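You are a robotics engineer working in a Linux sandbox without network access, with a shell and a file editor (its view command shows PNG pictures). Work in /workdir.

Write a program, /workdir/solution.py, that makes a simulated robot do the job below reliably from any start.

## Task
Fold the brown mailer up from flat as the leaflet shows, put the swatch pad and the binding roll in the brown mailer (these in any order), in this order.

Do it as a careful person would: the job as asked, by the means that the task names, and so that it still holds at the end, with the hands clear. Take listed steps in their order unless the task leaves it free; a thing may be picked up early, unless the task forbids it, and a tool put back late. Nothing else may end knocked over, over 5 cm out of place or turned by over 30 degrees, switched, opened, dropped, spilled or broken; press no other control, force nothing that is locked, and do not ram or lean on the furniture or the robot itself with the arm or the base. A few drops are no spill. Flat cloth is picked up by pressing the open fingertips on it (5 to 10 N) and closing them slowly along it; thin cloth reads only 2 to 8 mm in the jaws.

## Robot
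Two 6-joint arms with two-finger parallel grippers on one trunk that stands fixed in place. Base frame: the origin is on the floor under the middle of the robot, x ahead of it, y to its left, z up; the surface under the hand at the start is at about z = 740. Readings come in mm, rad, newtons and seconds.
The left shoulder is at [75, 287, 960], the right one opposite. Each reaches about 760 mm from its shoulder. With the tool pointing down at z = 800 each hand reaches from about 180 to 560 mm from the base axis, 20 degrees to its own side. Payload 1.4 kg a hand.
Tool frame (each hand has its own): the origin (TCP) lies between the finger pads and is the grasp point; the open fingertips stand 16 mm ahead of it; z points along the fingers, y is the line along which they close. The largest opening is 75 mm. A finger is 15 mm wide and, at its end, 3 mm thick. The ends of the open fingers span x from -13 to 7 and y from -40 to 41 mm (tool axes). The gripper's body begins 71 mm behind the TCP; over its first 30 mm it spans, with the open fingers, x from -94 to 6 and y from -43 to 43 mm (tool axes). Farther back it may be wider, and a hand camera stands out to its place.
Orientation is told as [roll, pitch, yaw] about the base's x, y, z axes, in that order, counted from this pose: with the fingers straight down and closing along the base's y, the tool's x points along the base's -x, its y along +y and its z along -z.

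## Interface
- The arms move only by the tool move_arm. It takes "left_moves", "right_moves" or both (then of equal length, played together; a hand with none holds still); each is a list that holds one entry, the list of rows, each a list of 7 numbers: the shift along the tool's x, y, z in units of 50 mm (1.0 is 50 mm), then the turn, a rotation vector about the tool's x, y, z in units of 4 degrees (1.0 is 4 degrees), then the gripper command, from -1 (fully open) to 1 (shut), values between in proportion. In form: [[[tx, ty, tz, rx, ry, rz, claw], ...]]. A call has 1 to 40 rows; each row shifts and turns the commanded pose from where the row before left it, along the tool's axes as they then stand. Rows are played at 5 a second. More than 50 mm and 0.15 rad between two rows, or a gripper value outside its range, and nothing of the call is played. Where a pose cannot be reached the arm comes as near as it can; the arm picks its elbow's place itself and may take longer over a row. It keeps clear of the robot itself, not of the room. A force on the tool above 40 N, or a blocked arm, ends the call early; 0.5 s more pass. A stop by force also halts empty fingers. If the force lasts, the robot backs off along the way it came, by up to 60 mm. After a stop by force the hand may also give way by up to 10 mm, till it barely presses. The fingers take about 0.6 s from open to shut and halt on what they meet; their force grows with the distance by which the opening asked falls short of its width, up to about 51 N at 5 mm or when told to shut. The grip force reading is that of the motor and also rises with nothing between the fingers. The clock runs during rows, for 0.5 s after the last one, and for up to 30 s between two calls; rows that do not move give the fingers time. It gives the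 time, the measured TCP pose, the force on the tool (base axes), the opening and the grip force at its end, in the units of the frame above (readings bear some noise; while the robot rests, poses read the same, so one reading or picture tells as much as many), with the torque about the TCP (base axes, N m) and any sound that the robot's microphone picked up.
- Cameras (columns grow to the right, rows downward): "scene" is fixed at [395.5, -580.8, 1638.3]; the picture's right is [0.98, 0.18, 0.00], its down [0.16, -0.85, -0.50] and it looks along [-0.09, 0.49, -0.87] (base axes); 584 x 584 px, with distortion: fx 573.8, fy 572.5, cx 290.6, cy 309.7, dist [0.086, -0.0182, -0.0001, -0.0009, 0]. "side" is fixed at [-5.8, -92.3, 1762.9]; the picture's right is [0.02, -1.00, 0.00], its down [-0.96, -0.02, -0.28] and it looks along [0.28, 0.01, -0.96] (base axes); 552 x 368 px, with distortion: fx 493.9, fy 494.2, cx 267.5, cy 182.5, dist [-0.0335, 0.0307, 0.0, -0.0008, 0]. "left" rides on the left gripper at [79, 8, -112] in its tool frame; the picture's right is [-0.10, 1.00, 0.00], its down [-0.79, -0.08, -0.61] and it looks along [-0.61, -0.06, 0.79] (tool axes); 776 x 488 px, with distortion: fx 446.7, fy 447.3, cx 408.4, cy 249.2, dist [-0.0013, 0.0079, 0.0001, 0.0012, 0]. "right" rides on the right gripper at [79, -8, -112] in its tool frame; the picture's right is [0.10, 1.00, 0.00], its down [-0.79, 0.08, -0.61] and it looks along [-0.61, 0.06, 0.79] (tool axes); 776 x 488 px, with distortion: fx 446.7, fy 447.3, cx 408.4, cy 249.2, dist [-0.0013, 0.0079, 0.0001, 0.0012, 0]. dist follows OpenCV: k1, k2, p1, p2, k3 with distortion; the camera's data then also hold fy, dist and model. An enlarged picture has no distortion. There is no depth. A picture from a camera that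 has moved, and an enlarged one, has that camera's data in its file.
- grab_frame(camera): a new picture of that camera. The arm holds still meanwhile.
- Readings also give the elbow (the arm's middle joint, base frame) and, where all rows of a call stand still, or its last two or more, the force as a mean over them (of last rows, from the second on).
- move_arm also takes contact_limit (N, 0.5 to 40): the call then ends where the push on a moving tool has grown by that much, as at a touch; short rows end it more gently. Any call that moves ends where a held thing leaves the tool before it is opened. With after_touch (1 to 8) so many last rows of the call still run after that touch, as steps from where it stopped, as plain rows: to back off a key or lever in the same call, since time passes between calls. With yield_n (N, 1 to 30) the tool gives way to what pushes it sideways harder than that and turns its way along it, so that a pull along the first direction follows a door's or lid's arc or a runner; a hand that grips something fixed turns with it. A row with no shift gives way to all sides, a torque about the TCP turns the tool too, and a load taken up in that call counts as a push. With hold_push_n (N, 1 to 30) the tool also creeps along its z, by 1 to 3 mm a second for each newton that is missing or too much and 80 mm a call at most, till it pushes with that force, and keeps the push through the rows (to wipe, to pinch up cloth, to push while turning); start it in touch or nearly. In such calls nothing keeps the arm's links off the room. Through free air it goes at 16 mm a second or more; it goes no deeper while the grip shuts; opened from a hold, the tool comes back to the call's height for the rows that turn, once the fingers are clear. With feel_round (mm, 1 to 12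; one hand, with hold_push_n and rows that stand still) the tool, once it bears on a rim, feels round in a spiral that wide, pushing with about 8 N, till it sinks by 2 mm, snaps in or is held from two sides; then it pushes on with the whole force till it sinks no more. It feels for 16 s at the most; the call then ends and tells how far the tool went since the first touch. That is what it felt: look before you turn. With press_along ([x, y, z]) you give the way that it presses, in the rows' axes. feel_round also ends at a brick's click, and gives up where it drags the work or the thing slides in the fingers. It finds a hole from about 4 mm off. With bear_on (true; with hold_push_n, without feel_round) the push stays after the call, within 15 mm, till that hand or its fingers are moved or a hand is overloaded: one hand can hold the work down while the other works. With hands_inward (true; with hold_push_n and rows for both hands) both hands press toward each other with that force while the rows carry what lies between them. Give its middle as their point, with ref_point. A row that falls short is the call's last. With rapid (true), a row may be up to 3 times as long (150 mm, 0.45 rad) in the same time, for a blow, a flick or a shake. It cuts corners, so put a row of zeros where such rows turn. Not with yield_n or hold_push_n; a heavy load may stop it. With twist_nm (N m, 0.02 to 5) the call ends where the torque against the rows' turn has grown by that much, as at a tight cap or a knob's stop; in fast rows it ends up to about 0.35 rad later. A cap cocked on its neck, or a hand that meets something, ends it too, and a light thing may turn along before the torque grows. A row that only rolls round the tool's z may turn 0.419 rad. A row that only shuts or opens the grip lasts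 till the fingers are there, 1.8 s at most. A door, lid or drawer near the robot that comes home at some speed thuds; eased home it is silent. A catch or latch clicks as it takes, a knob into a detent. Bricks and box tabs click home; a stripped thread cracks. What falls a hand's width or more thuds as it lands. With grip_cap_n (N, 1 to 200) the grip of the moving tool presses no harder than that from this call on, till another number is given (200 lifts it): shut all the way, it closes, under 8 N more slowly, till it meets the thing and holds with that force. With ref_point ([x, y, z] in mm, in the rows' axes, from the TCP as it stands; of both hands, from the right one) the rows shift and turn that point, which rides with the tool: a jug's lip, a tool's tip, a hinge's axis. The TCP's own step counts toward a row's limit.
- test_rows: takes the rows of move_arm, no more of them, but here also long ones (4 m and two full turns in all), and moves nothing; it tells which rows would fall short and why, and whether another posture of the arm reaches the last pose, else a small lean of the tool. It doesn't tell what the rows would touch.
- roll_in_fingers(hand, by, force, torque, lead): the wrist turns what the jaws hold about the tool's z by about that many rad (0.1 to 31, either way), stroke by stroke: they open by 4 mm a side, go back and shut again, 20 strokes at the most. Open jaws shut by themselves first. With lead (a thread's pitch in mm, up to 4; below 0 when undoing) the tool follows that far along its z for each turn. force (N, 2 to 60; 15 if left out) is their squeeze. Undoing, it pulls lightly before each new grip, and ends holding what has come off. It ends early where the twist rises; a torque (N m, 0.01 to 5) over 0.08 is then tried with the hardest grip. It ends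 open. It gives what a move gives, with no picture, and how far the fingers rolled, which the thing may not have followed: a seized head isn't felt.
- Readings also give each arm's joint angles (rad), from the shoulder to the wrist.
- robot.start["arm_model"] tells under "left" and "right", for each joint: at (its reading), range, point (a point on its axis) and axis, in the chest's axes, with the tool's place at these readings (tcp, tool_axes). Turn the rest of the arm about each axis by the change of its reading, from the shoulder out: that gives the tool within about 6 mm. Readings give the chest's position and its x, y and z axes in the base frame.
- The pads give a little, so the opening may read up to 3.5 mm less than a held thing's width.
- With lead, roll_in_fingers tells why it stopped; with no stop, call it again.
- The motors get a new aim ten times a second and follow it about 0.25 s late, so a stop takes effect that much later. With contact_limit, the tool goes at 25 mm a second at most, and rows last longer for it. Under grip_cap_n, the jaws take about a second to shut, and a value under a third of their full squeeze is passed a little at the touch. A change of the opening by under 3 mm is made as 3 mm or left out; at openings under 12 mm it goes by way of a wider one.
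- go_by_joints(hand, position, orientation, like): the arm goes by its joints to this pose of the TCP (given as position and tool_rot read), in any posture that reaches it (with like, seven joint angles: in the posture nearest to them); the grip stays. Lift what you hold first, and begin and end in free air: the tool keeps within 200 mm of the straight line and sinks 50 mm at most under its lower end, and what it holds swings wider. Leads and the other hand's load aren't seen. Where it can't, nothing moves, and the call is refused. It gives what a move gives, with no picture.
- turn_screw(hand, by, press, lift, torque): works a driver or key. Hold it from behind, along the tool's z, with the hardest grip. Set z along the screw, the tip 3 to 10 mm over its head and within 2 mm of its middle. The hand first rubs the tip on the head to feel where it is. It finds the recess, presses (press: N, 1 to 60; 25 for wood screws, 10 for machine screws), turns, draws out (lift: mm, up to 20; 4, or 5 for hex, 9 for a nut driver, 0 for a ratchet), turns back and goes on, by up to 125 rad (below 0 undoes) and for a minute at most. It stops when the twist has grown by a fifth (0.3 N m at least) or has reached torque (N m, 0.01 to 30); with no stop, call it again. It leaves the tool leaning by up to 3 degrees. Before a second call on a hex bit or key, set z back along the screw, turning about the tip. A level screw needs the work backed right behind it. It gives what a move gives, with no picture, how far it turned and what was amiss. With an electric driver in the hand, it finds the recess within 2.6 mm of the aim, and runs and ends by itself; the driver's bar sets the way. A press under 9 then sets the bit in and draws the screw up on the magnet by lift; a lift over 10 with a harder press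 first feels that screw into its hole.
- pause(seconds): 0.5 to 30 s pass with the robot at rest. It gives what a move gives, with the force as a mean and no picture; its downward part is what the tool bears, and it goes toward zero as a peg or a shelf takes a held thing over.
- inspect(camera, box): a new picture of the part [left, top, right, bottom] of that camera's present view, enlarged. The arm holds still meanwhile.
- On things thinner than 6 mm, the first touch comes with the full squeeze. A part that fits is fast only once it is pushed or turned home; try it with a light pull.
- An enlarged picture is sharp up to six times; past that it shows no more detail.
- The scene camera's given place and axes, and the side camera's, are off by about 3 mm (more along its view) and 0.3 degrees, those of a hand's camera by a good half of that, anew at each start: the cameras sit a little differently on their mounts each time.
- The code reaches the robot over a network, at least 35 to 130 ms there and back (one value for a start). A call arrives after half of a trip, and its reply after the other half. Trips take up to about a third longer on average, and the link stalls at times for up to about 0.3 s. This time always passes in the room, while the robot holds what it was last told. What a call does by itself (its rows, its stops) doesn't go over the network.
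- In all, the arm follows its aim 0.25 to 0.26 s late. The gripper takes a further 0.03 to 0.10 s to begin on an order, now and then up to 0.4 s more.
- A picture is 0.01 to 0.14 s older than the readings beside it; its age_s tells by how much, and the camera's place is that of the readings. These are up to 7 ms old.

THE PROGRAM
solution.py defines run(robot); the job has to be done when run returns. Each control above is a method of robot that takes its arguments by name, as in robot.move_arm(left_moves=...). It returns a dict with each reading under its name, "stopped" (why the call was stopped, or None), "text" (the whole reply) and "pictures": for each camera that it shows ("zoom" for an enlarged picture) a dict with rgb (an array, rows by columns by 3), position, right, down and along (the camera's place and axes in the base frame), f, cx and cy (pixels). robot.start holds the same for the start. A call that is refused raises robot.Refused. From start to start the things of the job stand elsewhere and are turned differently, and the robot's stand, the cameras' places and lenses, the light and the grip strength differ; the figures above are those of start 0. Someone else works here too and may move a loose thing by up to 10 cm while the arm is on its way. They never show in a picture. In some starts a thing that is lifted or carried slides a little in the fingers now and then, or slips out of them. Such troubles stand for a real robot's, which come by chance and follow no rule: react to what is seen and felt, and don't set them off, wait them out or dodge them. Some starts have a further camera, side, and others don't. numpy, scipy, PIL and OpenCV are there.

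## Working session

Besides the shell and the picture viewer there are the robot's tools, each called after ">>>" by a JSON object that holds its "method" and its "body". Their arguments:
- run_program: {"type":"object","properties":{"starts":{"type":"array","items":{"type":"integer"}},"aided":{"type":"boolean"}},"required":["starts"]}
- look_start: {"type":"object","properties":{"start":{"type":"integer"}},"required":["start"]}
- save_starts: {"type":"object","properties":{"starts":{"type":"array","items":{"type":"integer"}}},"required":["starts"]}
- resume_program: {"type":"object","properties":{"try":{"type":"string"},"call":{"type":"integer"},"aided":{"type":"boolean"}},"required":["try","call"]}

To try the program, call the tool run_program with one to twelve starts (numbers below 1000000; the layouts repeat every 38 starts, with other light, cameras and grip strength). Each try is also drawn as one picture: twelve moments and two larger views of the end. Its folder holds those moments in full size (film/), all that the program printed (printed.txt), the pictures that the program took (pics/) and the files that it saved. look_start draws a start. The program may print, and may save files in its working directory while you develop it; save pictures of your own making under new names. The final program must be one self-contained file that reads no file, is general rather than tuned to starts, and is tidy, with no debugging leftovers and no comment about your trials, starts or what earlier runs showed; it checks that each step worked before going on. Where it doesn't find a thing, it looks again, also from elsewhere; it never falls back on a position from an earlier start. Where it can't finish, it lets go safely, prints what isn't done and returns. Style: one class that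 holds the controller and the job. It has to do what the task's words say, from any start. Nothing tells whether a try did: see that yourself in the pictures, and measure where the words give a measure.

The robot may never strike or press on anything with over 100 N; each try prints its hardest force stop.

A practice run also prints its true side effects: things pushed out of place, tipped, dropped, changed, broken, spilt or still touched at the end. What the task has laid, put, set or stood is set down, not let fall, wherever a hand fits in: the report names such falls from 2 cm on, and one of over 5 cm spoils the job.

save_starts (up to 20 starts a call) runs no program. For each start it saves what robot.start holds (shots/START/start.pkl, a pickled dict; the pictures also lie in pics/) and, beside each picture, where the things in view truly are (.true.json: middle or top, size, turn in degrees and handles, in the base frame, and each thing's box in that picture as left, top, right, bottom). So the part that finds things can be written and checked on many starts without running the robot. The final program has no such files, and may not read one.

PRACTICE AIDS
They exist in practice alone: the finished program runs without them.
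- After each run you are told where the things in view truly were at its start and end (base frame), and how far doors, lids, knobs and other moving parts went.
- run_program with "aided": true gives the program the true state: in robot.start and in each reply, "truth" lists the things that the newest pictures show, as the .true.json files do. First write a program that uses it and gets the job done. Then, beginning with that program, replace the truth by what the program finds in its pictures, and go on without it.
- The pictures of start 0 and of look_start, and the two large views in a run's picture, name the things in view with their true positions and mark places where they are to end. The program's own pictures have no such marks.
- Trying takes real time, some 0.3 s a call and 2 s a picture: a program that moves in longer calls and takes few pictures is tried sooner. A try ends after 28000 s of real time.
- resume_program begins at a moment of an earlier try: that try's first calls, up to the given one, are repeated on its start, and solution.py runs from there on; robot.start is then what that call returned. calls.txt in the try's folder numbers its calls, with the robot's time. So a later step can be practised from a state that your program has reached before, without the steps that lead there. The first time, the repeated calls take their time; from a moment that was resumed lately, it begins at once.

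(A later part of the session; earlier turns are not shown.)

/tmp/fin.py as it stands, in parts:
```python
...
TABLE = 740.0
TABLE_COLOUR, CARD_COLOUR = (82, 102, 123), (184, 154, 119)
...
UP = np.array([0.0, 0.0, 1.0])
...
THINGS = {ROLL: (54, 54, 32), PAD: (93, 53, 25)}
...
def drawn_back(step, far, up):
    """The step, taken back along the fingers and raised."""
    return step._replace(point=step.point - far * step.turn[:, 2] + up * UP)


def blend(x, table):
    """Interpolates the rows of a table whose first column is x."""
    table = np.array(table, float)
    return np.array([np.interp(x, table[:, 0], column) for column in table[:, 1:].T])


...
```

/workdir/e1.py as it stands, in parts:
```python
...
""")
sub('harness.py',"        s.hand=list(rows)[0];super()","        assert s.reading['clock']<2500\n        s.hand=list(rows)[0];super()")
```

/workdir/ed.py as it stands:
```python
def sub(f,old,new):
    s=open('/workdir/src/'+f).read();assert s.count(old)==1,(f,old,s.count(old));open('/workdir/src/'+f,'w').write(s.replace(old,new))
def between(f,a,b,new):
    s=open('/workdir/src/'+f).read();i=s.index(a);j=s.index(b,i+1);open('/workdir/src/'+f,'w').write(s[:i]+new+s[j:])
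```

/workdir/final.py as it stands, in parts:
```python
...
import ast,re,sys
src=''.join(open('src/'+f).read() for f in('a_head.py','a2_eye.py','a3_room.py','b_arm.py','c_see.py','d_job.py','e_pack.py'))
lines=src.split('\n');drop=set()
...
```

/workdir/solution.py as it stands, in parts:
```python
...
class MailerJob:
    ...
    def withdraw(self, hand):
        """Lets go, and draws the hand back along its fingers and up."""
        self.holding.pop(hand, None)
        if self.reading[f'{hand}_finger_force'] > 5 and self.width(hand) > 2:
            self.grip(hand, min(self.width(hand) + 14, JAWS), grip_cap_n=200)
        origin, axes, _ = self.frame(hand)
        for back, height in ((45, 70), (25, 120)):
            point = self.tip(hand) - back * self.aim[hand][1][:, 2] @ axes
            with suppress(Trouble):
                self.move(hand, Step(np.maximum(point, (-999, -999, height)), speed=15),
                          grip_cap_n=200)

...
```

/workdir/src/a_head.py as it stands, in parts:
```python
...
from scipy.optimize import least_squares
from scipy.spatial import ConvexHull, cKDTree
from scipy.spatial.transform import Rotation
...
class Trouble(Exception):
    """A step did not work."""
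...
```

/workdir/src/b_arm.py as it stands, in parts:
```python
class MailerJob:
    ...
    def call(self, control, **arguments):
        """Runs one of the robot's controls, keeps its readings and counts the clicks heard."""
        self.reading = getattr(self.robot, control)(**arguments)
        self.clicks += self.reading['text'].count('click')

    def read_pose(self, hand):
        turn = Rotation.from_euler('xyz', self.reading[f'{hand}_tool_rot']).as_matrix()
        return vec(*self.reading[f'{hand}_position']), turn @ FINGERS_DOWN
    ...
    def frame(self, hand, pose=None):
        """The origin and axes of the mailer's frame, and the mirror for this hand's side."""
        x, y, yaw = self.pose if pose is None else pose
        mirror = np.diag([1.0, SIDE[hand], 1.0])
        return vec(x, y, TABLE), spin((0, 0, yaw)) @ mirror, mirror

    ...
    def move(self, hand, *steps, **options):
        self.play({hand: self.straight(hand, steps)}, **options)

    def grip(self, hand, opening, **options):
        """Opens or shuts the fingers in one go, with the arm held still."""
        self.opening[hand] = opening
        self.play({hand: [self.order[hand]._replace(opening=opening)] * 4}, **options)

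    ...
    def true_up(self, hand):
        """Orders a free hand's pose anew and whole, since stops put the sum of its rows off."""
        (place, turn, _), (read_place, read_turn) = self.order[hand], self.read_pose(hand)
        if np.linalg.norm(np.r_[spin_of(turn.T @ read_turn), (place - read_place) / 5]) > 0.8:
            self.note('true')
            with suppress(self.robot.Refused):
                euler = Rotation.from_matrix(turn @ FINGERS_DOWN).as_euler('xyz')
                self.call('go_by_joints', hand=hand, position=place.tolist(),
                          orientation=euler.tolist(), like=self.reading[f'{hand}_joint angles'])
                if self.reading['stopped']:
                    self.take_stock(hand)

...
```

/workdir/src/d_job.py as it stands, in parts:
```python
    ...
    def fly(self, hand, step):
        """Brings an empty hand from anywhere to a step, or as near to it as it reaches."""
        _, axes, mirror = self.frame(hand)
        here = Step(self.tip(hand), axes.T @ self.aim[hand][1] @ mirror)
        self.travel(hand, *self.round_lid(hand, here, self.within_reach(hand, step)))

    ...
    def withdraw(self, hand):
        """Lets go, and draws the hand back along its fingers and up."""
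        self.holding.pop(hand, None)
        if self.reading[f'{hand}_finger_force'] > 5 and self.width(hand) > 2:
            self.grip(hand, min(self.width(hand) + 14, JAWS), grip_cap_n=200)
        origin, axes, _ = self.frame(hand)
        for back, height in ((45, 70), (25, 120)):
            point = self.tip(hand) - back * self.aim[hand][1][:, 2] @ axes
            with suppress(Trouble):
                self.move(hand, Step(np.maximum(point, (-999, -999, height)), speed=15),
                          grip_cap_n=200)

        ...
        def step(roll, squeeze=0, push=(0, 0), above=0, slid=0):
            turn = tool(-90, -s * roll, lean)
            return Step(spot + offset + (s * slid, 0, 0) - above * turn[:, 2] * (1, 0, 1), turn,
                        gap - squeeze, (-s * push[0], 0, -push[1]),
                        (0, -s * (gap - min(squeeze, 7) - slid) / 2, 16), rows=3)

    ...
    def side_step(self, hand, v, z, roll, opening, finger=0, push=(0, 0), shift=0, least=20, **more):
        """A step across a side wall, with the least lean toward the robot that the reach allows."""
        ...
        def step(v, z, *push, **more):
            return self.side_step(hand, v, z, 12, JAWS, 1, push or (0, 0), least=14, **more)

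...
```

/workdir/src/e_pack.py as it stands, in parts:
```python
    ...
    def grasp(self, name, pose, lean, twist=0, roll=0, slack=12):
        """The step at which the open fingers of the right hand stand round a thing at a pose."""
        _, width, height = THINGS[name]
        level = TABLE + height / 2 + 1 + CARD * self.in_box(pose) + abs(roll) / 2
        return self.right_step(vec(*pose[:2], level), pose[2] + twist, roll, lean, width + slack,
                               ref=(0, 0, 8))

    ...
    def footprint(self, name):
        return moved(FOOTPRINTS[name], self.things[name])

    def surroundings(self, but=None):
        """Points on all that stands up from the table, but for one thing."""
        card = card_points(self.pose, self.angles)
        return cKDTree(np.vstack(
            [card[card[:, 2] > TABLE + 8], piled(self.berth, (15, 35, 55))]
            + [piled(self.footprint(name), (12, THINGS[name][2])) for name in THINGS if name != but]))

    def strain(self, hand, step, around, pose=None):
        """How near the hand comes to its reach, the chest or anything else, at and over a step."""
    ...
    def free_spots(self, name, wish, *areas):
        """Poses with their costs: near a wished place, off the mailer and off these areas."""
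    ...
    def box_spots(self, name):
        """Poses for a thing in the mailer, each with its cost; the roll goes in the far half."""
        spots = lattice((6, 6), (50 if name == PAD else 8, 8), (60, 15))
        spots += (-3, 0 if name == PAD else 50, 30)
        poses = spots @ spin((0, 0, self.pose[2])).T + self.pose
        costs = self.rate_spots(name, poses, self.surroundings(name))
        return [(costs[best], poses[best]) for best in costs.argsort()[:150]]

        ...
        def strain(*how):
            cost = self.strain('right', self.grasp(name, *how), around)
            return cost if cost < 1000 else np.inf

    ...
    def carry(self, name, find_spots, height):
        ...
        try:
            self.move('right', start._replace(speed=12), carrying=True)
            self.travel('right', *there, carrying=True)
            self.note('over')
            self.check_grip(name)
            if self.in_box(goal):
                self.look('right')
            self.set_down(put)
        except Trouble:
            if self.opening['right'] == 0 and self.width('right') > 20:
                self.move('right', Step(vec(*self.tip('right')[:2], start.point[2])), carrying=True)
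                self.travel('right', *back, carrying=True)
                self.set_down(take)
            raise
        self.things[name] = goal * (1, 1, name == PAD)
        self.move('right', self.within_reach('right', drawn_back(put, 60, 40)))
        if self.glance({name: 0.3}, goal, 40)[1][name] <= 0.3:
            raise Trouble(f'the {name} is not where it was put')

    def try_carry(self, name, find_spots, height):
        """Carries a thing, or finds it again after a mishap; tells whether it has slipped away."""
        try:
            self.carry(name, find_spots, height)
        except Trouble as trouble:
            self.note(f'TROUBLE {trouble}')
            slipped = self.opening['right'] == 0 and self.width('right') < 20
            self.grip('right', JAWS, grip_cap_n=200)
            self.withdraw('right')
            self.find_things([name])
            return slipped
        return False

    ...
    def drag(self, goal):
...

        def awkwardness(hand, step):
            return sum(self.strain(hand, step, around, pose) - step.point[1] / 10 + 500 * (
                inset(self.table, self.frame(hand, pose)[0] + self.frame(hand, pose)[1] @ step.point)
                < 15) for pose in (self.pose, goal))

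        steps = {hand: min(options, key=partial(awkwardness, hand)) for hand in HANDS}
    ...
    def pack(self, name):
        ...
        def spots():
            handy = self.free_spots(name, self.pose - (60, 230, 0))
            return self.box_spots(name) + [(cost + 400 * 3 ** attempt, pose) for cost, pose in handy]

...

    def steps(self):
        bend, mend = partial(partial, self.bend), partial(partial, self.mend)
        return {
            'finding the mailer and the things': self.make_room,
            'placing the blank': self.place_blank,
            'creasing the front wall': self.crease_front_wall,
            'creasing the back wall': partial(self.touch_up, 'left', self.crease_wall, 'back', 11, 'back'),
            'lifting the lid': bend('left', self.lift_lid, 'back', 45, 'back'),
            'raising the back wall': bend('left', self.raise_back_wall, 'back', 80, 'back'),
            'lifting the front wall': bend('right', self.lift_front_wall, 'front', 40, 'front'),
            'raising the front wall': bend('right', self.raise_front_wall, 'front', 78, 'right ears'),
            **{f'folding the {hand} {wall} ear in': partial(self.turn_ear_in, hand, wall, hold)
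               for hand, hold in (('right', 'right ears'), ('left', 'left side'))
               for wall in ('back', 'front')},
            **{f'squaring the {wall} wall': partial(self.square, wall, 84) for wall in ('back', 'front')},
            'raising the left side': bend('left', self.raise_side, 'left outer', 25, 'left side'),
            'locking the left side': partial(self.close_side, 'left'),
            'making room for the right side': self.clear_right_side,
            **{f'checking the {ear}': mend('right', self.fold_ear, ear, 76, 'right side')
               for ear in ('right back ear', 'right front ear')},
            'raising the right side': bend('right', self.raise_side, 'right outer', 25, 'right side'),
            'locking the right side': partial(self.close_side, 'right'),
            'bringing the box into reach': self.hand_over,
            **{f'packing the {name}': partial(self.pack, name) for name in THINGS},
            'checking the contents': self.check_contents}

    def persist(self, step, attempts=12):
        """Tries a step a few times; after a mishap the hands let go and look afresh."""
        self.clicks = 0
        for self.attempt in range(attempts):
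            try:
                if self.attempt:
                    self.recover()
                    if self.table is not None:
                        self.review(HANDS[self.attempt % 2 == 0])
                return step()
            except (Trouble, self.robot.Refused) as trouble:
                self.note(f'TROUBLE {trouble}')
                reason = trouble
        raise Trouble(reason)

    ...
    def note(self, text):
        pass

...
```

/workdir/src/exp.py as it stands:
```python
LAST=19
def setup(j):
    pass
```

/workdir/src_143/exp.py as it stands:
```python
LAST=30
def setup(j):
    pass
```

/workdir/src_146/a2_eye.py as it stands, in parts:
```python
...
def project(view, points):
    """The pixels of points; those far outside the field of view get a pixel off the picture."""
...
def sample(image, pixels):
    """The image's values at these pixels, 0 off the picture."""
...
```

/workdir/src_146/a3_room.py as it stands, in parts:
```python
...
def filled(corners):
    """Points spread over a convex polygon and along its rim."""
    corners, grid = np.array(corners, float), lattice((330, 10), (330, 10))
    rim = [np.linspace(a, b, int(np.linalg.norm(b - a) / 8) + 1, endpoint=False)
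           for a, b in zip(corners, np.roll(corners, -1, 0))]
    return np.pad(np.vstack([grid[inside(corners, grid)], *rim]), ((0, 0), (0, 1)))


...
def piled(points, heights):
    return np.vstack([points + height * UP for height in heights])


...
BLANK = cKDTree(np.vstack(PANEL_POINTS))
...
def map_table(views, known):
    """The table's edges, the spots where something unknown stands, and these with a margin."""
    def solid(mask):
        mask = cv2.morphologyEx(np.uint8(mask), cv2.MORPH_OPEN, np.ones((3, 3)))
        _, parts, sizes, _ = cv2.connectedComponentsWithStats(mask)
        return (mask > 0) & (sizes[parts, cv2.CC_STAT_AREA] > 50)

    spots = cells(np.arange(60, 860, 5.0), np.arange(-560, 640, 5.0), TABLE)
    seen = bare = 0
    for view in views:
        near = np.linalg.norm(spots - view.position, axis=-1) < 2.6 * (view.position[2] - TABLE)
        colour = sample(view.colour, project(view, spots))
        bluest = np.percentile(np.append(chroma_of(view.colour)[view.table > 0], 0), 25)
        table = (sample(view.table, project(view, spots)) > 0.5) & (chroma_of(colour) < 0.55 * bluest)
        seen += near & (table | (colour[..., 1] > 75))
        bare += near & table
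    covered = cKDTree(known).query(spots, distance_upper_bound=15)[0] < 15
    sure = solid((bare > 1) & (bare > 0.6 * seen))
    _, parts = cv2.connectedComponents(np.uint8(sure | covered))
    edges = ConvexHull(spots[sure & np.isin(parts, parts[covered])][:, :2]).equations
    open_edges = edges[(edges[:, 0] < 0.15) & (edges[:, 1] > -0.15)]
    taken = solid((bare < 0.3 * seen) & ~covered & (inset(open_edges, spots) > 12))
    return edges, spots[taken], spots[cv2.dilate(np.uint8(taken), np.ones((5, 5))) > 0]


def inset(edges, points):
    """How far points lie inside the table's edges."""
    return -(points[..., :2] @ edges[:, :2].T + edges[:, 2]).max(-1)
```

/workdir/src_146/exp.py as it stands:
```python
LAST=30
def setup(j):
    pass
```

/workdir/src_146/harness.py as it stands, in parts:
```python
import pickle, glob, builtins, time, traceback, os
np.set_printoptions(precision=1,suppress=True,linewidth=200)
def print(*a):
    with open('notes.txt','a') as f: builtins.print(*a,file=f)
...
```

```bash
cd /workdir; cp -r src src_149; sed -i 's/LAST=19/LAST=30/' src/exp.py; python3 final.py fin.py; awk 'length>100{print FILENAME": "FNR": "$0}' fin.py; python3 -m pyflakes fin.py 2>&1 | head; sed -n 1,150p src/a2_eye.py
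```

```text
1922 lines; 18 over 100
fin.py: 266:              for usual, tint in ((TABLE_COLOUR, -chroma * (green > 1.1 * red) * (blue < 1.5 * green)),
fin.py: 585: LOW_SWEEP = cKDTree(np.vstack([BLANK.data, filled([(-30, 100), (-30, -240), (-66, -240), (-135, -165),
fin.py: 619:         table = (sample(view.table, project(view, spots)) > 0.5) & (chroma_of(colour) < 0.55 * bluest)
fin.py: 700:         """How far a pose lies inside the arm's reach, with large errors of its joints allowed for."""
fin.py: 1326:             u, z = blend(angle, [(10, -116, low), (20, -111, low + 5), (35, -103, 23), (52, -91, 35),
fin.py: 1398:     def side_step(self, hand, v, z, roll, opening, finger=0, push=(0, 0), shift=0, least=20, **more):
fin.py: 1456:             self.move(hand, self.side_step(hand, v, z, roll, opening, finger, push, speed=7, rows=3))
fin.py: 1475:         self.move(hand, step(185, 115, 45, self.opening[hand], -1), step(175, 66, 50, 66, -1, rows=4))
fin.py: 1587:             + [piled(self.footprint(name), (12, THINGS[name][2])) for name in THINGS if name != but]))
fin.py: 1596:         centres = np.vstack([place + balls @ turn.T, flange + 25 * outward / np.linalg.norm(outward)])
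fin.py: 1655:             self.fly('right', drawn_back(self.grasp(name, believed, min(lean, 15), grip[0], 0, 21), 80, 10))
fin.py: 1755:             pushes[hand] = 3 * course @ self.frame(hand)[1] / max(np.linalg.norm(course), 8) - 8 * UP
fin.py: 1776:                 inset(self.table, self.frame(hand, pose)[0] + self.frame(hand, pose)[1] @ step.point)
fin.py: 1838:             return self.box_spots(name) + [(cost + 400 * 3 ** attempt, pose) for cost, pose in handy]
fin.py: 1866:             'creasing the back wall': partial(self.touch_up, 'left', self.crease_wall, 'back', 11, 'back'),
fin.py: 1870:             'raising the front wall': bend('right', self.raise_front_wall, 'front', 78, 'right ears'),
fin.py: 1874:             **{f'squaring the {wall} wall': partial(self.square, wall, 84) for wall in ('back', 'front')},
fin.py: 1880:             'raising the right side': bend('right', self.raise_side, 'right outer', 25, 'right side'),
python3.13: No module named pyflakes
def card_edges():
    """Points along every panel's rim: the panel's number, the flat point, the outward normal."""
    found = []
    for number, panel in enumerate(PANELS.values()):
        for a, b in zip(panel.corners, np.roll(panel.corners, -1, 0)):
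            length = np.linalg.norm(b - a)
            normal = vec(a[1] - b[1], b[0] - a[0]) / length
            normal *= np.sign(normal @ (a - panel.corners.mean(0)))
            for along in np.arange(3, length - 2, 5):
                found.append((number, *(a + (b - a) * along / length), CARD / 2, *normal, 0))
    found = np.array(found)
    return found[:, 0].astype(int), found[:, 1:4], found[:, 4:]


EDGE_PANEL, EDGE_POINT, EDGE_NORMAL = card_edges()


@lru_cache(64)
def stacked(angle_items):
    return [np.array(part) for part in zip(*fold(dict(angle_items)).values())]


def placed(pose, angles):
    """All panels' turns and shifts in the base frame, for a mailer at x, y and yaw."""
    turns, shifts = stacked(tuple(angles.items()))
    yaw = spin((0, 0, pose[2]))
    return yaw @ turns, shifts @ yaw.T + (pose[0], pose[1], TABLE)


def chroma_of(colour):
    return (colour[..., 0] - colour[..., 2]) / (colour[..., 0] + colour[..., 2] + 10)


def balanced(colour):
    """The picture with brightness and colour cast set by its bluest and its brownest part."""
    few = colour[::4, ::4]
    (red, green, blue), chroma = cv2.split(few), chroma_of(few) * (few[..., 1] > 40)
    gains = [usual / np.median(few[tint > 0.78 * np.percentile(tint, 98)], 0)
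             for usual, tint in ((TABLE_COLOUR, -chroma * (green > 1.1 * red) * (blue < 1.5 * green)),
                                 (CARD_COLOUR, chroma * (green > 0.68 * red) * (green < red)))
             if np.percentile(tint, 98) > 0.08]
    return colour * np.float32(np.mean(gains or [1], 0))


def view_of(picture):
    """A picture with its camera, and with what in it has the colour of card or of the table."""
    colour = balanced(cv2.GaussianBlur(picture['rgb'].astype(np.float32), (0, 0), 0.8))
    (red, green, blue), chroma = cv2.split(colour), chroma_of(colour)
    card = (chroma > 0.1) & (green > 0.62 * red) & (green < 0.94 * red)
    table = (chroma < -0.09) & (green > 0.62 * blue)
    return View(vec(*picture['position']),
                np.array([picture['right'], picture['down'], picture['along']], float),
                vec(picture['f'], picture.get('fy', picture['f'])),
                vec(picture['cx'], picture['cy']), picture.get('dist', np.zeros(5)),
                colour, card.astype(np.float32), table.astype(np.float32))


def project(view, points):
    """The pixels of points; those far outside the field of view get a pixel off the picture."""
    local = (points - view.position) @ view.axes.T
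    flat = local[..., :2] / np.maximum(local[..., 2:], 1)
    x, y = flat[..., 0], flat[..., 1]
    k1, k2, p1, p2, k3 = view.dist
    r2 = np.minimum(x * x + y * y, 2)
    bulge = 1 + r2 * (k1 + r2 * (k2 + r2 * k3))
    bent = np.stack([x * bulge + 2 * p1 * x * y + p2 * (r2 + 2 * x * x),
                     y * bulge + 2 * p2 * x * y + p1 * (r2 + 2 * y * y)], -1)
    return np.where(r2[..., None] < 2, bent, flat) * view.focal + view.centre


def sample(image, pixels):
    """The image's values at these pixels, 0 off the picture."""
    spots = np.clip(pixels, -9, 9999).astype(np.float32).reshape(-1, 2)
    padded = np.resize(spots, (len(spots) // 1000 + 1, 1000, 2))
    values = cv2.remap(image, padded, None, cv2.INTER_LINEAR)
    return values.reshape(-1, *image.shape[2:])[:len(spots)].reshape(*pixels.shape[:-1],
                                                                    *image.shape[2:])


def first_hit(eye, points, turns, shifts):
    """How far along the ray from the eye through each point (1 at the point) card is met."""
    nearest = np.full(len(points), np.inf)
    for panel, turn, shift in zip(PANELS.values(), turns, shifts):
        start, rays = (eye - shift) @ turn, (points - eye) @ turn
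        far = (CARD / 2 - start[2]) / np.where(abs(rays[:, 2]) > 1e-9, rays[:, 2], 1e-9)
        met = (far > 0) & inside(panel.corners, start + far[:, None] * rays)
        nearest = np.where(met, np.minimum(nearest, far), nearest)
    return nearest


def outline(view, pose, angles):
    """The rim points that form the card's outline: their numbers, and their flat points."""
    turns, shifts = placed(pose, angles)
    turn, shift = turns[EDGE_PANEL], shifts[EDGE_PANEL]
    eye = np.einsum('ni,nij->nj', view.position - shift, turn) - EDGE_POINT
    rim_shows = (eye * EDGE_NORMAL).sum(1) > 0
    flat = EDGE_POINT + np.outer(np.sign(eye[:, 2]) * np.where(rim_shows, -1, 1), UP * CARD / 2)
    clear = np.all([np.isinf(first_hit(view.position, np.einsum(
        'nij,nj->ni', turn, EDGE_POINT + out * EDGE_NORMAL) + shift, turns, shifts))
        for out in (1.5, 5)], 0)
    broadside = abs(eye[:, 2]) > 0.1 * np.linalg.norm(eye, axis=1)
    chosen = np.flatnonzero(clear & broadside)
    return chosen, flat[chosen]


def carried(pose, angles, chosen, flat):
    """Flat points of the chosen rim points' panels, in the base frame."""
    turns, shifts = placed(pose, angles)
    return np.einsum('nij,nj->ni', turns[EDGE_PANEL[chosen]], flat) + shifts[EDGE_PANEL[chosen]]


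def find_edges(view, pose, angles, reach):
    """Seeks the step from card to table across the expected outline, `reach` pixels each way."""
    chosen, flat = outline(view, pose, angles)
    normals = EDGE_NORMAL[chosen]
    at, out, along = (project(view, carried(pose, angles, chosen, flat + step))
                      for step in (0, normals, np.cross(normals, UP)))
    across = (along - at)[:, ::-1] * (1, -1)
    across *= (np.sign(((out - at) * across).sum(1))
               / (np.linalg.norm(across, axis=1) + 1e-9))[:, None]
    offsets = np.arange(-reach - 3, reach + 3.1, 0.5)
    line = at[:, None] + across[:, None] * offsets[:, None]
    warmth = sample(view.colour[..., 0] - view.colour[..., 2], line)
    drop = ((warmth[:, 4:-8] - warmth[:, 8:-4]) * sample(view.card, line[:, :-12])
            * sample(view.table, line[:, 12:]))
    best = np.clip(drop.argmax(1), 1, drop.shape[1] - 2)
    before, peak, after = (drop[np.arange(len(at)), best + k] for k in (-1, 0, 1))
    finer = np.clip((before - after) / (2 * (before - 2 * peak + after) - 1e-6), -1, 1)
    pixels = at + across * (offsets[6:-6][best] + finer / 2)[:, None]
    seen = peak > 12
    return Edges(chosen[seen], flat[seen], pixels[seen], across[seen])


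def misfit(view, pose, angles, edges):
    """How many pixels each found edge lies from where this mailer would have it."""
    at = project(view, carried(pose, angles, edges.chosen, edges.flat))
    return ((at - edges.pixels) * edges.across).sum(1)


def nudged(view, change):
    """The view with its camera turned (degrees) and shifted (mm) a little."""
    return view._replace(axes=spin(change[:3]) @ view.axes, position=view.position + change[3:])


def align(view, pose, angles, camera_doubt, pose_doubt, angle_doubt, reaches):
    """Fits camera, pose and crease angles to the edges in a view, each within its doubt."""
    names = list(angle_doubt)
    doubt = np.r_[np.repeat(camera_doubt, 3), np.repeat(pose_doubt, (2, 1)),
                  list(angle_doubt.values())]
```

```bash
cd /workdir; cat > e150.py <<'EOF'
from ed import *
sub('a2_eye.py','''    gains = [usual / np.median(few[tint > 0.78 * np.percentile(tint, 98)], 0)
             for usual, tint in ((TABLE_COLOUR, -chroma * (green > 1.1 * red) * (blue < 1.5 * green)),
                                 (CARD_COLOUR, chroma * (green > 0.68 * red) * (green < red)))
''','''    bluish = -chroma * (green > 1.1 * red) * (blue < 1.5 * green)
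    brownish = chroma * (green > 0.68 * red) * (green < red)
    gains = [usual / np.median(few[tint > 0.78 * np.percentile(tint, 98)], 0)
             for usual, tint in ((TABLE_COLOUR, bluish), (CARD_COLOUR, brownish))
''')
sub('a3_room.py','''LOW_SWEEP = cKDTree(np.vstack([BLANK.data, filled([(-30, 100), (-30, -240), (-66, -240), (-135, -165),
                                                   (-170, -100), (-170, 100)])]))''','''LOW_SWEEP = cKDTree(np.vstack([BLANK.data, filled([(-30, 100), (-30, -240), (-66, -240),
                                                   (-135, -165), (-170, -100), (-170, 100)])]))''')
sub('a3_room.py','''        colour = sample(view.colour, project(view, spots))
''','''        pixels = project(view, spots)
        colour = sample(view.colour, pixels)
''')
sub('a3_room.py',"(sample(view.table, project(view, spots)) > 0.5)","(sample(view.table, pixels) > 0.5)")
sub('b_arm.py','"""How far a pose lies inside the arm\'s reach, with large errors of its joints allowed for."""','"""How far a pose lies inside the arm\'s reach, allowing for large errors of its joints."""')
sub('d_job.py','''            u, z = blend(angle, [(10, -116, low), (20, -111, low + 5), (35, -103, 23), (52, -91, 35),
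                                 (70, -79, 41), (90, -64, 44), (105, -53, 42)])''','''            u, z = blend(angle, [(10, -116, low), (20, -111, low + 5), (35, -103, 23),
                                 (52, -91, 35), (70, -79, 41), (90, -64, 44), (105, -53, 42)])''')
sub('d_job.py',"    def side_step(self, hand, v, z, roll, opening, finger=0, push=(0, 0), shift=0, least=20, **more):","    def side_step(self, hand, v, z, roll, opening, finger=0, push=(0, 0), shift=0, least=20,\n                  **more):")
sub('d_job.py',"            self.move(hand, self.side_step(hand, v, z, roll, opening, finger, push, speed=7, rows=3))","            self.move(hand,\n                      self.side_step(hand, v, z, roll, opening, finger, push, speed=7, rows=3))")
sub('d_job.py',"self.opening[hand], -1), step(175, 66, 50, 66, -1, rows=4))","self.opening[hand], -1),\n                  step(175, 66, 50, 66, -1, rows=4))")
sub('e_pack.py','''        return cKDTree(np.vstack(
            [card[card[:, 2] > TABLE + 8], piled(self.berth, (15, 35, 55))]
            + [piled(self.footprint(name), (12, THINGS[name][2])) for name in THINGS if name != but]))''','''        things = [piled(self.footprint(name), (12, THINGS[name][2]))
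                  for name in THINGS if name != but]
        return cKDTree(np.vstack([card[card[:, 2] > TABLE + 8], piled(self.berth, (15, 35, 55)),
                                  *things]))''')
sub('e_pack.py','''        centres = np.vstack([place + balls @ turn.T, flange + 25 * outward / np.linalg.norm(outward)])''','''        motor = flange + 25 * outward / np.linalg.norm(outward)
        centres = np.vstack([place + balls @ turn.T, motor])''')
sub('e_pack.py','''            self.fly('right', drawn_back(self.grasp(name, believed, min(lean, 15), grip[0], 0, 21), 80, 10))''','''            upright = self.grasp(name, believed, min(lean, 15), grip[0], 0, 21)
            self.fly('right', drawn_back(upright, 80, 10))''')
sub('e_pack.py','''            pushes[hand] = 3 * course @ self.frame(hand)[1] / max(np.linalg.norm(course), 8) - 8 * UP''','''            heading = course @ self.frame(hand)[1] / max(np.linalg.norm(course), 8)
            pushes[hand] = 3 * heading - 8 * UP''')
sub('e_pack.py','''        def awkwardness(hand, step):
            return sum(self.strain(hand, step, around, pose) - step.point[1] / 10 + 500 * (
                inset(self.table, self.frame(hand, pose)[0] + self.frame(hand, pose)[1] @ step.point)
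                < 15) for pose in (self.pose, goal))
''','''        def overhangs(hand, step, pose):
            origin, axes, _ = self.frame(hand, pose)
            return inset(self.table, origin + axes @ step.point) < 15

        def awkwardness(hand, step):
            return sum(self.strain(hand, step, around, pose) - step.point[1] / 10
                       + 500 * overhangs(hand, step, pose) for pose in (self.pose, goal))
''')
sub('e_pack.py','''            handy = self.free_spots(name, self.pose - (60, 230, 0))
            return self.box_spots(name) + [(cost + 400 * 3 ** attempt, pose) for cost, pose in handy]''','''            handy, detour = self.free_spots(name, self.pose - (60, 230, 0)), 400 * 3 ** attempt
            return self.box_spots(name) + [(cost + detour, pose) for cost, pose in handy]''')
between('e_pack.py','    def steps(self):','    def persist(','''    def steps(self):
        """The job's steps by their names, in their order."""
        touch_up, bend, mend = (partial(partial, how)
                                for how in (self.touch_up, self.bend, self.mend))
        return {
            'finding the mailer and the things': self.make_room,
            'placing the blank': self.place_blank,
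            'creasing the front wall': self.crease_front_wall,
            'creasing the back wall': touch_up('left', self.crease_wall, 'back', 11, 'back'),
            'lifting the lid': bend('left', self.lift_lid, 'back', 45, 'back'),
            'raising the back wall': bend('left', self.raise_back_wall, 'back', 80, 'back'),
            'lifting the front wall': bend('right', self.lift_front_wall, 'front', 40, 'front'),
            'raising the front wall':
                bend('right', self.raise_front_wall, 'front', 78, 'right ears'),
            **{f'folding the {hand} {wall} ear in': partial(self.turn_ear_in, hand, wall, hold)
               for hand, hold in (('right', 'right ears'), ('left', 'left side'))
               for wall in ('back', 'front')},
            **{f'squaring the {wall} wall': partial(self.square, wall, 84)
               for wall in ('back', 'front')},
            'raising the left side': bend('left', self.raise_side, 'left outer', 25, 'left side'),
            'locking the left side': partial(self.close_side, 'left'),
            'making room for the right side': self.clear_right_side,
            **{f'checking the {ear}': mend('right', self.fold_ear, ear, 76, 'right side')
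               for ear in ('right back ear', 'right front ear')},
            'raising the right side':
                bend('right', self.raise_side, 'right outer', 25, 'right side'),
            'locking the right side': partial(self.close_side, 'right'),
            'bringing the box into reach': self.hand_over,
            **{f'packing the {name}': partial(self.pack, name) for name in THINGS},
            'checking the contents': self.check_contents}

''')
sub('e_pack.py','''        except Trouble as trouble:
            self.note(f'TROUBLE {trouble}')
            slipped''','''        except Trouble:
            self.note(f'TROUBLE {sys.exc_info()[1]}')
            slipped''')
sub('harness.py','import pickle, glob,','import sys, pickle, glob,')
sub('d_job.py','''        origin, axes, _ = self.frame(hand)
        for back, height in''','''        axes = self.frame(hand)[1]
        for back, height in''')
EOF
python3 e150.py; python3 final.py fin.py; awk 'length>100{print FILENAME": "FNR": "$0}' fin.py
cat > lint.py <<'EOF'
import ast,sys,re
src=open(sys.argv[1]).read();t=ast.parse(src)
for n in ast.walk(t):
    if isinstance(n,(ast.FunctionDef,ast.ClassDef)) and len(re.findall(r'\b'+n.name+r'\b',src))<2: print('unused def',n.name)
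    if isinstance(n,ast.FunctionDef):
        st={x.id for x in ast.walk(n) if isinstance(x,ast.Name) and isinstance(x.ctx,ast.Store)}|{a.arg for a in n.args.args}
        ld={x.id for x in ast.walk(n) if isinstance(x,ast.Name) and isinstance(x.ctx,ast.Load)}
        if st-ld-{'_','self'}: print(n.name,st-ld-{'_','self'})
for n in t.body:
    if isinstance(n,(ast.Assign,ast.Import,ast.ImportFrom)):
        for x in ast.walk(n):
            nm=x.id if isinstance(x,ast.Name) and isinstance(x.ctx,ast.Store) else (x.asname or x.name) if isinstance(x,ast.alias) else None
            if nm and len(re.findall(r'\b'+nm+r'\b',src))<2: print('unused',nm)
import builtins
al={x.id for x in ast.walk(t) if isinstance(x,ast.Name) and isinstance(x.ctx,ast.Store)}|{x.name for x in ast.walk(t) if isinstance(x,(ast.FunctionDef,ast.ClassDef,ast.ExceptHandler))}|{x.arg for x in ast.walk(t) if isinstance(x,ast.arg)}|{x.asname or x.name for x in ast.walk(t) if isinstance(x,ast.alias)}|set(dir(builtins))
print('undefined',{x.id for x in ast.walk(t) if isinstance(x,ast.Name)}-al)
at={x.attr for x in ast.walk(t) if isinstance(x,ast.Attribute) and getattr(x.value,'id','')=='self'}
df={x.attr for x in ast.walk(t) if isinstance(x,ast.Attribute) and isinstance(x.ctx,ast.Store)}|{x.name for x in ast.walk(t) if isinstance(x,ast.FunctionDef)}
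print('undefined attrs',at-df)
EOF
python3 lint.py fin.py; cat smoke.py | head -50
```

```text
1939 lines; 0 over 100
unused def run
unused def __init__
undefined set()
undefined attrs set()
"""smoke.py run stage: runs solution.py against a kinematic fake from that checkpoint; prints the call to resume from"""
import sys,pickle,glob,os,runpy,numpy as np,cv2
from scipy.spatial.transform import Rotation
R=sys.argv[1].split('_');d=os.path.abspath(glob.glob(f'runs/{int(R[0]):03d}_'+('start'+R[1] if R[1:] else '*'))[0]);S=pickle.load(open(d+'/states.pkl','rb'))[int(sys.argv[2])]
pics=pickle.load(open('shots/25/start.pkl','rb'))['pictures'];FD=np.diag([-1.,1,-1])
class Fake:
    class Refused(Exception): pass
    def __init__(s):
        s.P={h:(p,(S['order'][h]['v'] if isinstance(S['order'][h],dict) else S['order'][h])[1]) for h,p in zip(('left','right'),S['_pos'])};s.g=dict(S['opening']);s.t=S['_clock'];s.start=s.rep()
        if s.t==0: s.start=pickle.load(open('/workdir/shots/25/start.pkl','rb'))
    def rep(s):
        r={'stopped':None,'clock':s.t,'text':'','pictures':{}}
        for h in s.P: r.update({h+'_position':s.P[h][0],h+'_tool_rot':Rotation.from_matrix(s.P[h][1]@FD).as_euler('xyz'),h+'_grip_width':max(s.g[h],9),h+'_finger_force':10,h+'_wrist_force':(0,0,0),h+'_moment':(0,0,0)})
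        return r
    def move_arm(s,**k):
        for h in s.P:
            for r in k.get(h+'_moves',[[]])[0]:
                r=np.array(r);assert np.linalg.norm(r[:3])<=1 and np.linalg.norm(r[3:6])*4<=8.59
                p,R=s.P[h];s.P[h]=p+R@r[:3]*50,R@cv2.Rodrigues(np.radians(r[3:6]*4))[0];s.g[h]=(1-r[6])*37.5
        s.t+=.7+.2*max(len(v[0]) for n,v in k.items() if 'moves' in n);return s.rep()
    def pause(s,seconds): s.t+=seconds;return s.rep()
    def grab_frame(s,camera):
        p=dict(pics[camera if camera in pics else 'scene'])
        if camera in s.P: m=S['mount'][camera];x,R=s.P[camera];A=m[1]@R.T;p.update(position=x+R@m[0],right=A[0],down=A[1],along=A[2])
        return {'pictures':{camera:p},'text':'','stopped':None,'clock':s.t}
os.makedirs('/tmp/smoke',exist_ok=True);os.chdir('/tmp/smoke');open('notes.txt','w').close()
f=Fake();runpy.run_path('/workdir/solution.py')['run'](f);t=open('notes.txt').read()
print(t[t.index('EXC'):][:400] if 'EXC' in t else f'ok {f.t-S["_clock"]:.0f} s, {len(t)} chars')
print('resume',os.path.basename(d),[l.split()[:2] for l in open(d+'/calls.txt') if abs(float(l.split()[1])-S['_clock'])<.7])
```

```bash
cd /workdir; cat > e151.py <<'EOF'
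from ed import *
sub('b_arm.py','''        self.reading = getattr(self.robot, control)(**arguments)
''','''        try:
            self.reading = getattr(self.robot, control)(**arguments)
        except self.robot.Refused as refusal:
            raise Trouble(f'{control} is refused ({refusal})') from refusal
''')
sub('b_arm.py','with suppress(self.robot.Refused):','with suppress(Trouble):')
sub('e_pack.py','except (Trouble, self.robot.Refused) as trouble:','except (Trouble, ValueError, QhullError) as trouble:')
sub('a_head.py','from scipy.spatial import ConvexHull, cKDTree','from scipy.spatial import ConvexHull, QhullError, cKDTree')
EOF
python3 e151.py; sh b.sh; for s in 1 16 19 21 22; do python3 smoke.py 146_55 $s | head -1; done; python3 final.py; python3 lint.py solution.py; python3 -c "
import runpy;runpy.run_path('solution.py')"; cp solution.py final_150.py
```

```text
EXC Trouble the mailer does not look as it should ['persist:1956']
EXC KeyError 'right_joint angles' ['persist:1952', 'clear_right_side:1866', 'hold:1114', 'unhold:1141', 'park:1076', 'travel:915']
EXC KeyError 'left_joint angles' ['persist:1949', 'recover:1107', 'fly:1073', 'travel:915', 'true_up:925']
EXC KeyError 'left_joint angles' ['persist:1952', 'hand_over:1880', 'hold:1114', 'unhold:1141', 'park:1076', 'travel:915']
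EXC Trouble the mailer does not look as it should ['persist:1956']
1942 lines; 0 over 100
unused def run
unused def __init__
undefined set()
undefined attrs set()
```

>>> {"method": "run_program", "body": {"starts": [229,230,231,232,234,235,237,238,240,242]}}

```text
start 229: the program ran to its end; ended at 1387 s after 844 calls; force stops 1, the hardest at 43 N; side effects: none; picture: runs/150_start229/film.png
truly, at the start (base frame, mm): brown mailer middle [464.0, 191.0, 741.0], turned -67.0 degrees; swatch pad middle [602.0, -92.0, 752.0], turned 32.0 degrees; brown mailer inside top [468.0, 192.0, 743.0], turned -67.0 degrees; binding roll middle [468.0, -134.0, 756.0], turned 87.0 degrees; brown mailer left front ear middle [329.0, 272.0, 741.0], turned to -0.0 degrees (shut 90.0, open 0.0); brown mailer front wall middle [379.0, 154.0, 741.0], turned to 0.0 degrees (shut 90.0, open 0.0); brown mailer left outer wall middle [412.0, 312.0, 741.0], turned to 0.0 degrees (shut 90.0, open 0.0); brown mailer left wall top middle [399.0, 342.0, 741.0], turned to 0.0 degrees (shut 90.0, open 0.0); tray middle [489.0, -335.0, 767.0], turned -90.0 degrees; brown mailer left inner wall middle [386.0, 371.0, 741.0], turned to 0.0 degrees (shut 90.0, open 0.0); brown mailer right front ear middle [431.0, 36.0, 741.0], turned to -0.0 degrees (shut 90.0, open 0.0); brown mailer left back ear middle [497.0, 345.0, 741.0], turned to 0.0 degrees (shut 90.0, open 0.0); brown mailer back wall middle [550.0, 228.0, 741.0], turned to -0.0 degrees (shut 90.0, open 0.0); brown mailer right outer wall middle [517.0, 69.0, 741.0], turned to 0.0 degrees (shut 90.0, open 0.0); brown mailer right wall top middle [530.0, 39.0, 741.0], turned to 0.0 degrees (shut 90.0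, open 0.0); cloth middle [480.0, -679.0, 741.0], its own corners [[345.0, -492.0, 741.0], [346.0, -852.0, 742.0], [606.0, -861.0, 741.0], [605.0, -501.0, 741.0]], 100% lying open
truly, at the end (base frame, mm): brown mailer middle [445.0, 122.0, 741.0], turned -76.0 degrees; swatch pad middle [455.0, 90.0, 755.0], turned 14.0 degrees; brown mailer inside top [449.0, 123.0, 743.0], turned -76.0 degrees; binding roll middle [434.0, 165.0, 759.0], turned -108.0 degrees; brown mailer right lid wing middle [537.0, 28.0, 864.0], turned to -0.3 degrees (shut 90.0, open 0.0); brown mailer right wall top middle [469.0, 25.0, 799.0], turned to 92.7 degrees (shut 90.0, open 0.0); brown mailer right outer wall middle [470.0, 21.0, 771.0], turned to 89.5 degrees (shut 90.0, open 0.0); brown mailer right front ear middle [434.0, 16.0, 770.0], turned to 89.6 degrees (shut 90.0, open 0.0); brown mailer right inner wall middle [468.0, 28.0, 771.0], turned to 86.6 degrees (shut 90.0, open 0.0); brown mailer right back ear middle [504.0, 33.0, 769.0], turned to 89.6 degrees (shut 90.0, open 0.0); brown mailer lid middle [510.0, 138.0, 862.0], turned to -1.7 degrees (shut 90.0, open 0.0); brown mailer tuck flap middle [513.0, 139.0, 950.0], turned to -0.0 degrees (shut 90.0, open 0.0); brown mailer front wall middle [383.0, 106.0, 770.0], turned to 89.3 degrees (shut 90.0, open 0.0); brown mailer back wall middle [508.0, 137.0, 771.0], turned to 89.6 degrees (shut 90.0, open 0.0); brown mailer left lid wing middle [482.0, 248.0, 864.0], turned to 1.5 degrees (shut 90.0, open 0.0); brown mailer left wall top middle [421.0, 219.0, 799.0], turned to 92.5 degrees (shut 90.0, open 0.0)
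truly, parts that move: brown mailer left front ear turns from 90 (shut) to 0 (open) degrees: -0 at the start, -27.9 to 159.9 on the way, 89.6 at the end; brown mailer front wall turns from 90 (shut) to 0 (open) degrees: 0 at the start, 0 to 146.5 on the way, 89.3 at the end; brown mailer left outer wall turns from 90 (shut) to 0 (open) degrees: 0 at the start, -0.1 to 91.4 on the way, 89.5 at the end; brown mailer left wall top turns from 90 (shut) to 0 (open) degrees: 0 at the start, 0 to 99.4 on the way, 92.5 at the end; brown mailer left inner wall turns from 90 (shut) to 0 (open) degrees: 0 at the start, -0.1 to 111.4 on the way, 86.8 at the end; brown mailer right front ear turns from 90 (shut) to 0 (open) degrees: -0 at the start, -27.9 to 149.9 on the way, 89.6 at the end; brown mailer left back ear turns from 90 (shut) to 0 (open) degrees: 0 at the start, -61.4 to 158.5 on the way, 89.6 at the end; brown mailer back wall turns from 90 (shut) to 0 (open) degrees: -0 at the start, -0.2 to 155.6 on the way, 89.6 at the end

start 230: the program ran to its end; ended at 1527 s after 952 calls; force stops 0; side effects: none; picture: runs/150_start230/film.png
truly, at the start (base frame, mm): brown mailer middle [390.0, 191.0, 741.0], turned -112.0 degrees; swatch pad middle [408.0, -158.0, 752.0], turned 127.0 degrees; brown mailer inside top [394.0, 190.0, 743.0], turned -112.0 degrees; binding roll middle [303.0, -205.0, 756.0], turned 27.0 degrees; brown mailer front wall middle [304.0, 227.0, 741.0], turned to 0.0 degrees (shut 90.0, open 0.0); tray middle [389.0, -385.0, 767.0], turned -90.0 degrees; brown mailer right front ear middle [256.0, 108.0, 741.0], turned to -0.0 degrees (shut 90.0, open 0.0); brown mailer left front ear middle [354.0, 345.0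, 741.0], turned to -0.0 degrees (shut 90.0, open 0.0); brown mailer right outer wall middle [340.0, 69.0, 741.0], turned to 0.0 degrees (shut 90.0, open 0.0); brown mailer left outer wall middle [441.0, 314.0, 741.0], turned to -0.0 degrees (shut 90.0, open 0.0); brown mailer back wall middle [476.0, 156.0, 741.0], turned to -0.0 degrees (shut 90.0, open 0.0); brown mailer right wall top middle [328.0, 39.0, 741.0], turned to 0.0 degrees (shut 90.0, open 0.0); brown mailer left wall top middle [453.0, 344.0, 741.0], turned to 0.0 degrees (shut 90.0, open 0.0); green tag middle [555.0, -570.0, 780.0], turned -90.0 degrees; brown mailer right back ear middle [426.0, 38.0, 741.0], turned to 0.0 degrees (shut 90.0, open 0.0); brown mailer right inner wall middle [315.0, 10.0, 741.0], turned to 0.0 degrees (shut 90.0, open 0.0)
truly, at the end (base frame, mm): brown mailer middle [408.0, 115.0, 741.0], turned -87.0 degrees; swatch pad middle [408.0, 83.0, 755.0], turned -176.0 degrees; brown mailer inside top [412.0, 115.0, 743.0], turned -87.0 degrees; binding roll middle [403.0, 157.0, 759.0], turned 107.0 degrees; brown mailer right lid wing middle [479.0, 4.0, 864.0], turned to 0.0 degrees (shut 90.0, open 0.0); brown mailer right wall top middle [413.0, 14.0, 800.0], turned to 88.5 degrees (shut 90.0, open 0.0); brown mailer right outer wall middle [413.0, 11.0, 771.0], turned to 89.5 degrees (shut 90.0, open 0.0); brown mailer right front ear middle [377.0, 13.0, 770.0], turned to 89.6 degrees (shut 90.0, open 0.0); brown mailer right inner wall middle [413.0, 18.0, 771.0], turned to 90.8 degrees (shut 90.0, open 0.0); brown mailer right back ear middle [449.0, 16.0, 770.0], turned to 89.6 degrees (shut 90.0, open 0.0); brown mailer tuck flap middle [475.0, 118.0, 950.0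], turned to -0.0 degrees (shut 90.0, open 0.0); brown mailer lid middle [474.0, 118.0, 862.0], turned to 0.1 degrees (shut 90.0, open 0.0); brown mailer front wall middle [344.0, 112.0, 770.0], turned to 89.3 degrees (shut 90.0, open 0.0); brown mailer left lid wing middle [467.0, 231.0, 864.0], turned to 5.2 degrees (shut 90.0, open 0.0); brown mailer back wall middle [473.0, 117.0, 771.0], turned to 89.3 degrees (shut 90.0, open 0.0); brown mailer left wall top middle [404.0, 215.0, 799.0], turned to 92.3 degrees (shut 90.0, open 0.0)
truly, parts that move: brown mailer front wall turns from 90 (shut) to 0 (open) degrees: 0 at the start, 0 to 144 on the way, 89.3 at the end; brown mailer right front ear turns from 90 (shut) to 0 (open) degrees: -0 at the start, -21.6 to 147.7 on the way, 89.6 at the end; brown mailer left front ear turns from 90 (shut) to 0 (open) degrees: -0 at the start, -21.6 to 151.4 on the way, 89.6 at the end; brown mailer right outer wall turns from 90 (shut) to 0 (open) degrees: 0 at the start, -0.1 to 90.8 on the way, 89.5 at the end; brown mailer left outer wall turns from 90 (shut) to 0 (open) degrees: -0 at the start, -0.1 to 91.2 on the way, 89.5 at the end; brown mailer back wall turns from 90 (shut) to 0 (open) degrees: -0 at the start, -0.2 to 153.5 on the way, 89.3 at the end; brown mailer right wall top turns from 90 (shut) to 0 (open) degrees: 0 at the start, -0.1 to 99.3 on the way, 88.5 at the end; brown mailer left wall top turns from 90 (shut) to 0 (open) degrees: 0 at the start, 0 to 98.5 on the way, 92.3 at the end

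start 231: the program ran to its end; ended at 1295 s after 832 calls; force stops 12, the hardest at 49 N; side effects: none; picture: runs/150_start231/film.png
truly, at the start (base frame, mm): brown mailer middle [420.0, 154.0, 741.0], turned -78.0 degrees; swatch pad middle [478.0, -136.0, 752.0], turned 47.0 degrees; brown mailer inside top [423.0, 155.0, 743.0], turned -78.0 degrees; binding roll middle [319.0, -153.0, 756.0], turned -172.0 degrees; tray middle [439.0, -335.0, 767.0], turned -90.0 degrees; cloth middle [430.0, -679.0, 741.0], its own corners [[295.0, -492.0, 741.0], [296.0, -852.0, 742.0], [556.0, -861.0, 741.0], [556.0, -501.0, 741.0]], 100% lying open; brown mailer left inner wall middle [378.0, 346.0, 741.0], turned to 0.0 degrees (shut 90.0, open 0.0); green tag middle [605.0, -520.0, 780.0], turned -90.0 degrees; brown mailer left wall top middle [385.0, 315.0, 741.0], turned to 0.0 degrees (shut 90.0, open 0.0); brown mailer left front ear middle [303.0, 260.0, 741.0], turned to -0.0 degrees (shut 90.0, open 0.0); brown mailer left outer wall middle [392.0, 284.0, 741.0], turned to 0.0 degrees (shut 90.0, open 0.0); red tag middle [665.0, -520.0, 780.0], turned -90.0 degrees; brown mailer left back ear middle [482.0, 299.0, 741.0], turned to 0.0 degrees (shut 90.0, open 0.0); keeper bar middle [602.0, -725.0, 748.0], turned -90.0 degrees; brown mailer front wall middle [329.0, 135.0, 741.0], turned to 0.0 degrees (shut 90.0, open 0.0); keeper bar middle [654.0, -725.0, 748.0], turned -90.0 degrees
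truly, at the end (base frame, mm): brown mailer middle [417.0, 138.0, 741.0], turned -78.0 degrees; swatch pad middle [477.0, -142.0, 752.0], turned 46.0 degrees; brown mailer inside top [421.0, 139.0, 743.0], turned -78.0 degrees; binding roll middle [319.0, -153.0, 756.0], turned -172.0 degrees; brown mailer left inner wall middle [394.0, 248.0, 824.0], turned to 44.8 degrees (shut 90.0, open 0.0); brown mailer left wall top middle [390.0, 264.0, 798.0], turned to 15.4 degrees (shut 90.0, open 0.0); brown mailer right front ear middle [395.0, 28.0, 776.0], turned to 83.9 degrees (shut 90.0, open 0.0); brown mailer right inner wall middle [458.0, -55.0, 742.0], turned to 0.0 degrees (shut 90.0, open 0.0); brown mailer right wall top middle [451.0, -23.0, 742.0], turned to 0.0 degrees (shut 90.0, open 0.0); brown mailer right lid wing middle [535.0, 47.0, 859.0], turned to -0.0 degrees (shut 90.0, open 0.0); brown mailer right outer wall middle [445.0, 8.0, 742.0], turned to 0.0 degrees (shut 90.0, open 0.0); brown mailer left front ear middle [354.0, 224.0, 776.0], turned to 96.0 degrees (shut 90.0, open 0.0); brown mailer left outer wall middle [393.0, 251.0, 768.0], turned to 64.9 degrees (shut 90.0, open 0.0); brown mailer right back ear middle [480.0, 48.0, 775.0], turned to 87.7 degrees (shut 90.0, open 0.0); brown mailer left lid wing middle [486.0, 268.0, 860.0], turned to 5.5 degrees (shut 90.0, open 0.0); brown mailer left back ear middle [439.0, 243.0, 775.0], turned to 93.8 degrees (shut 90.0, open 0.0)
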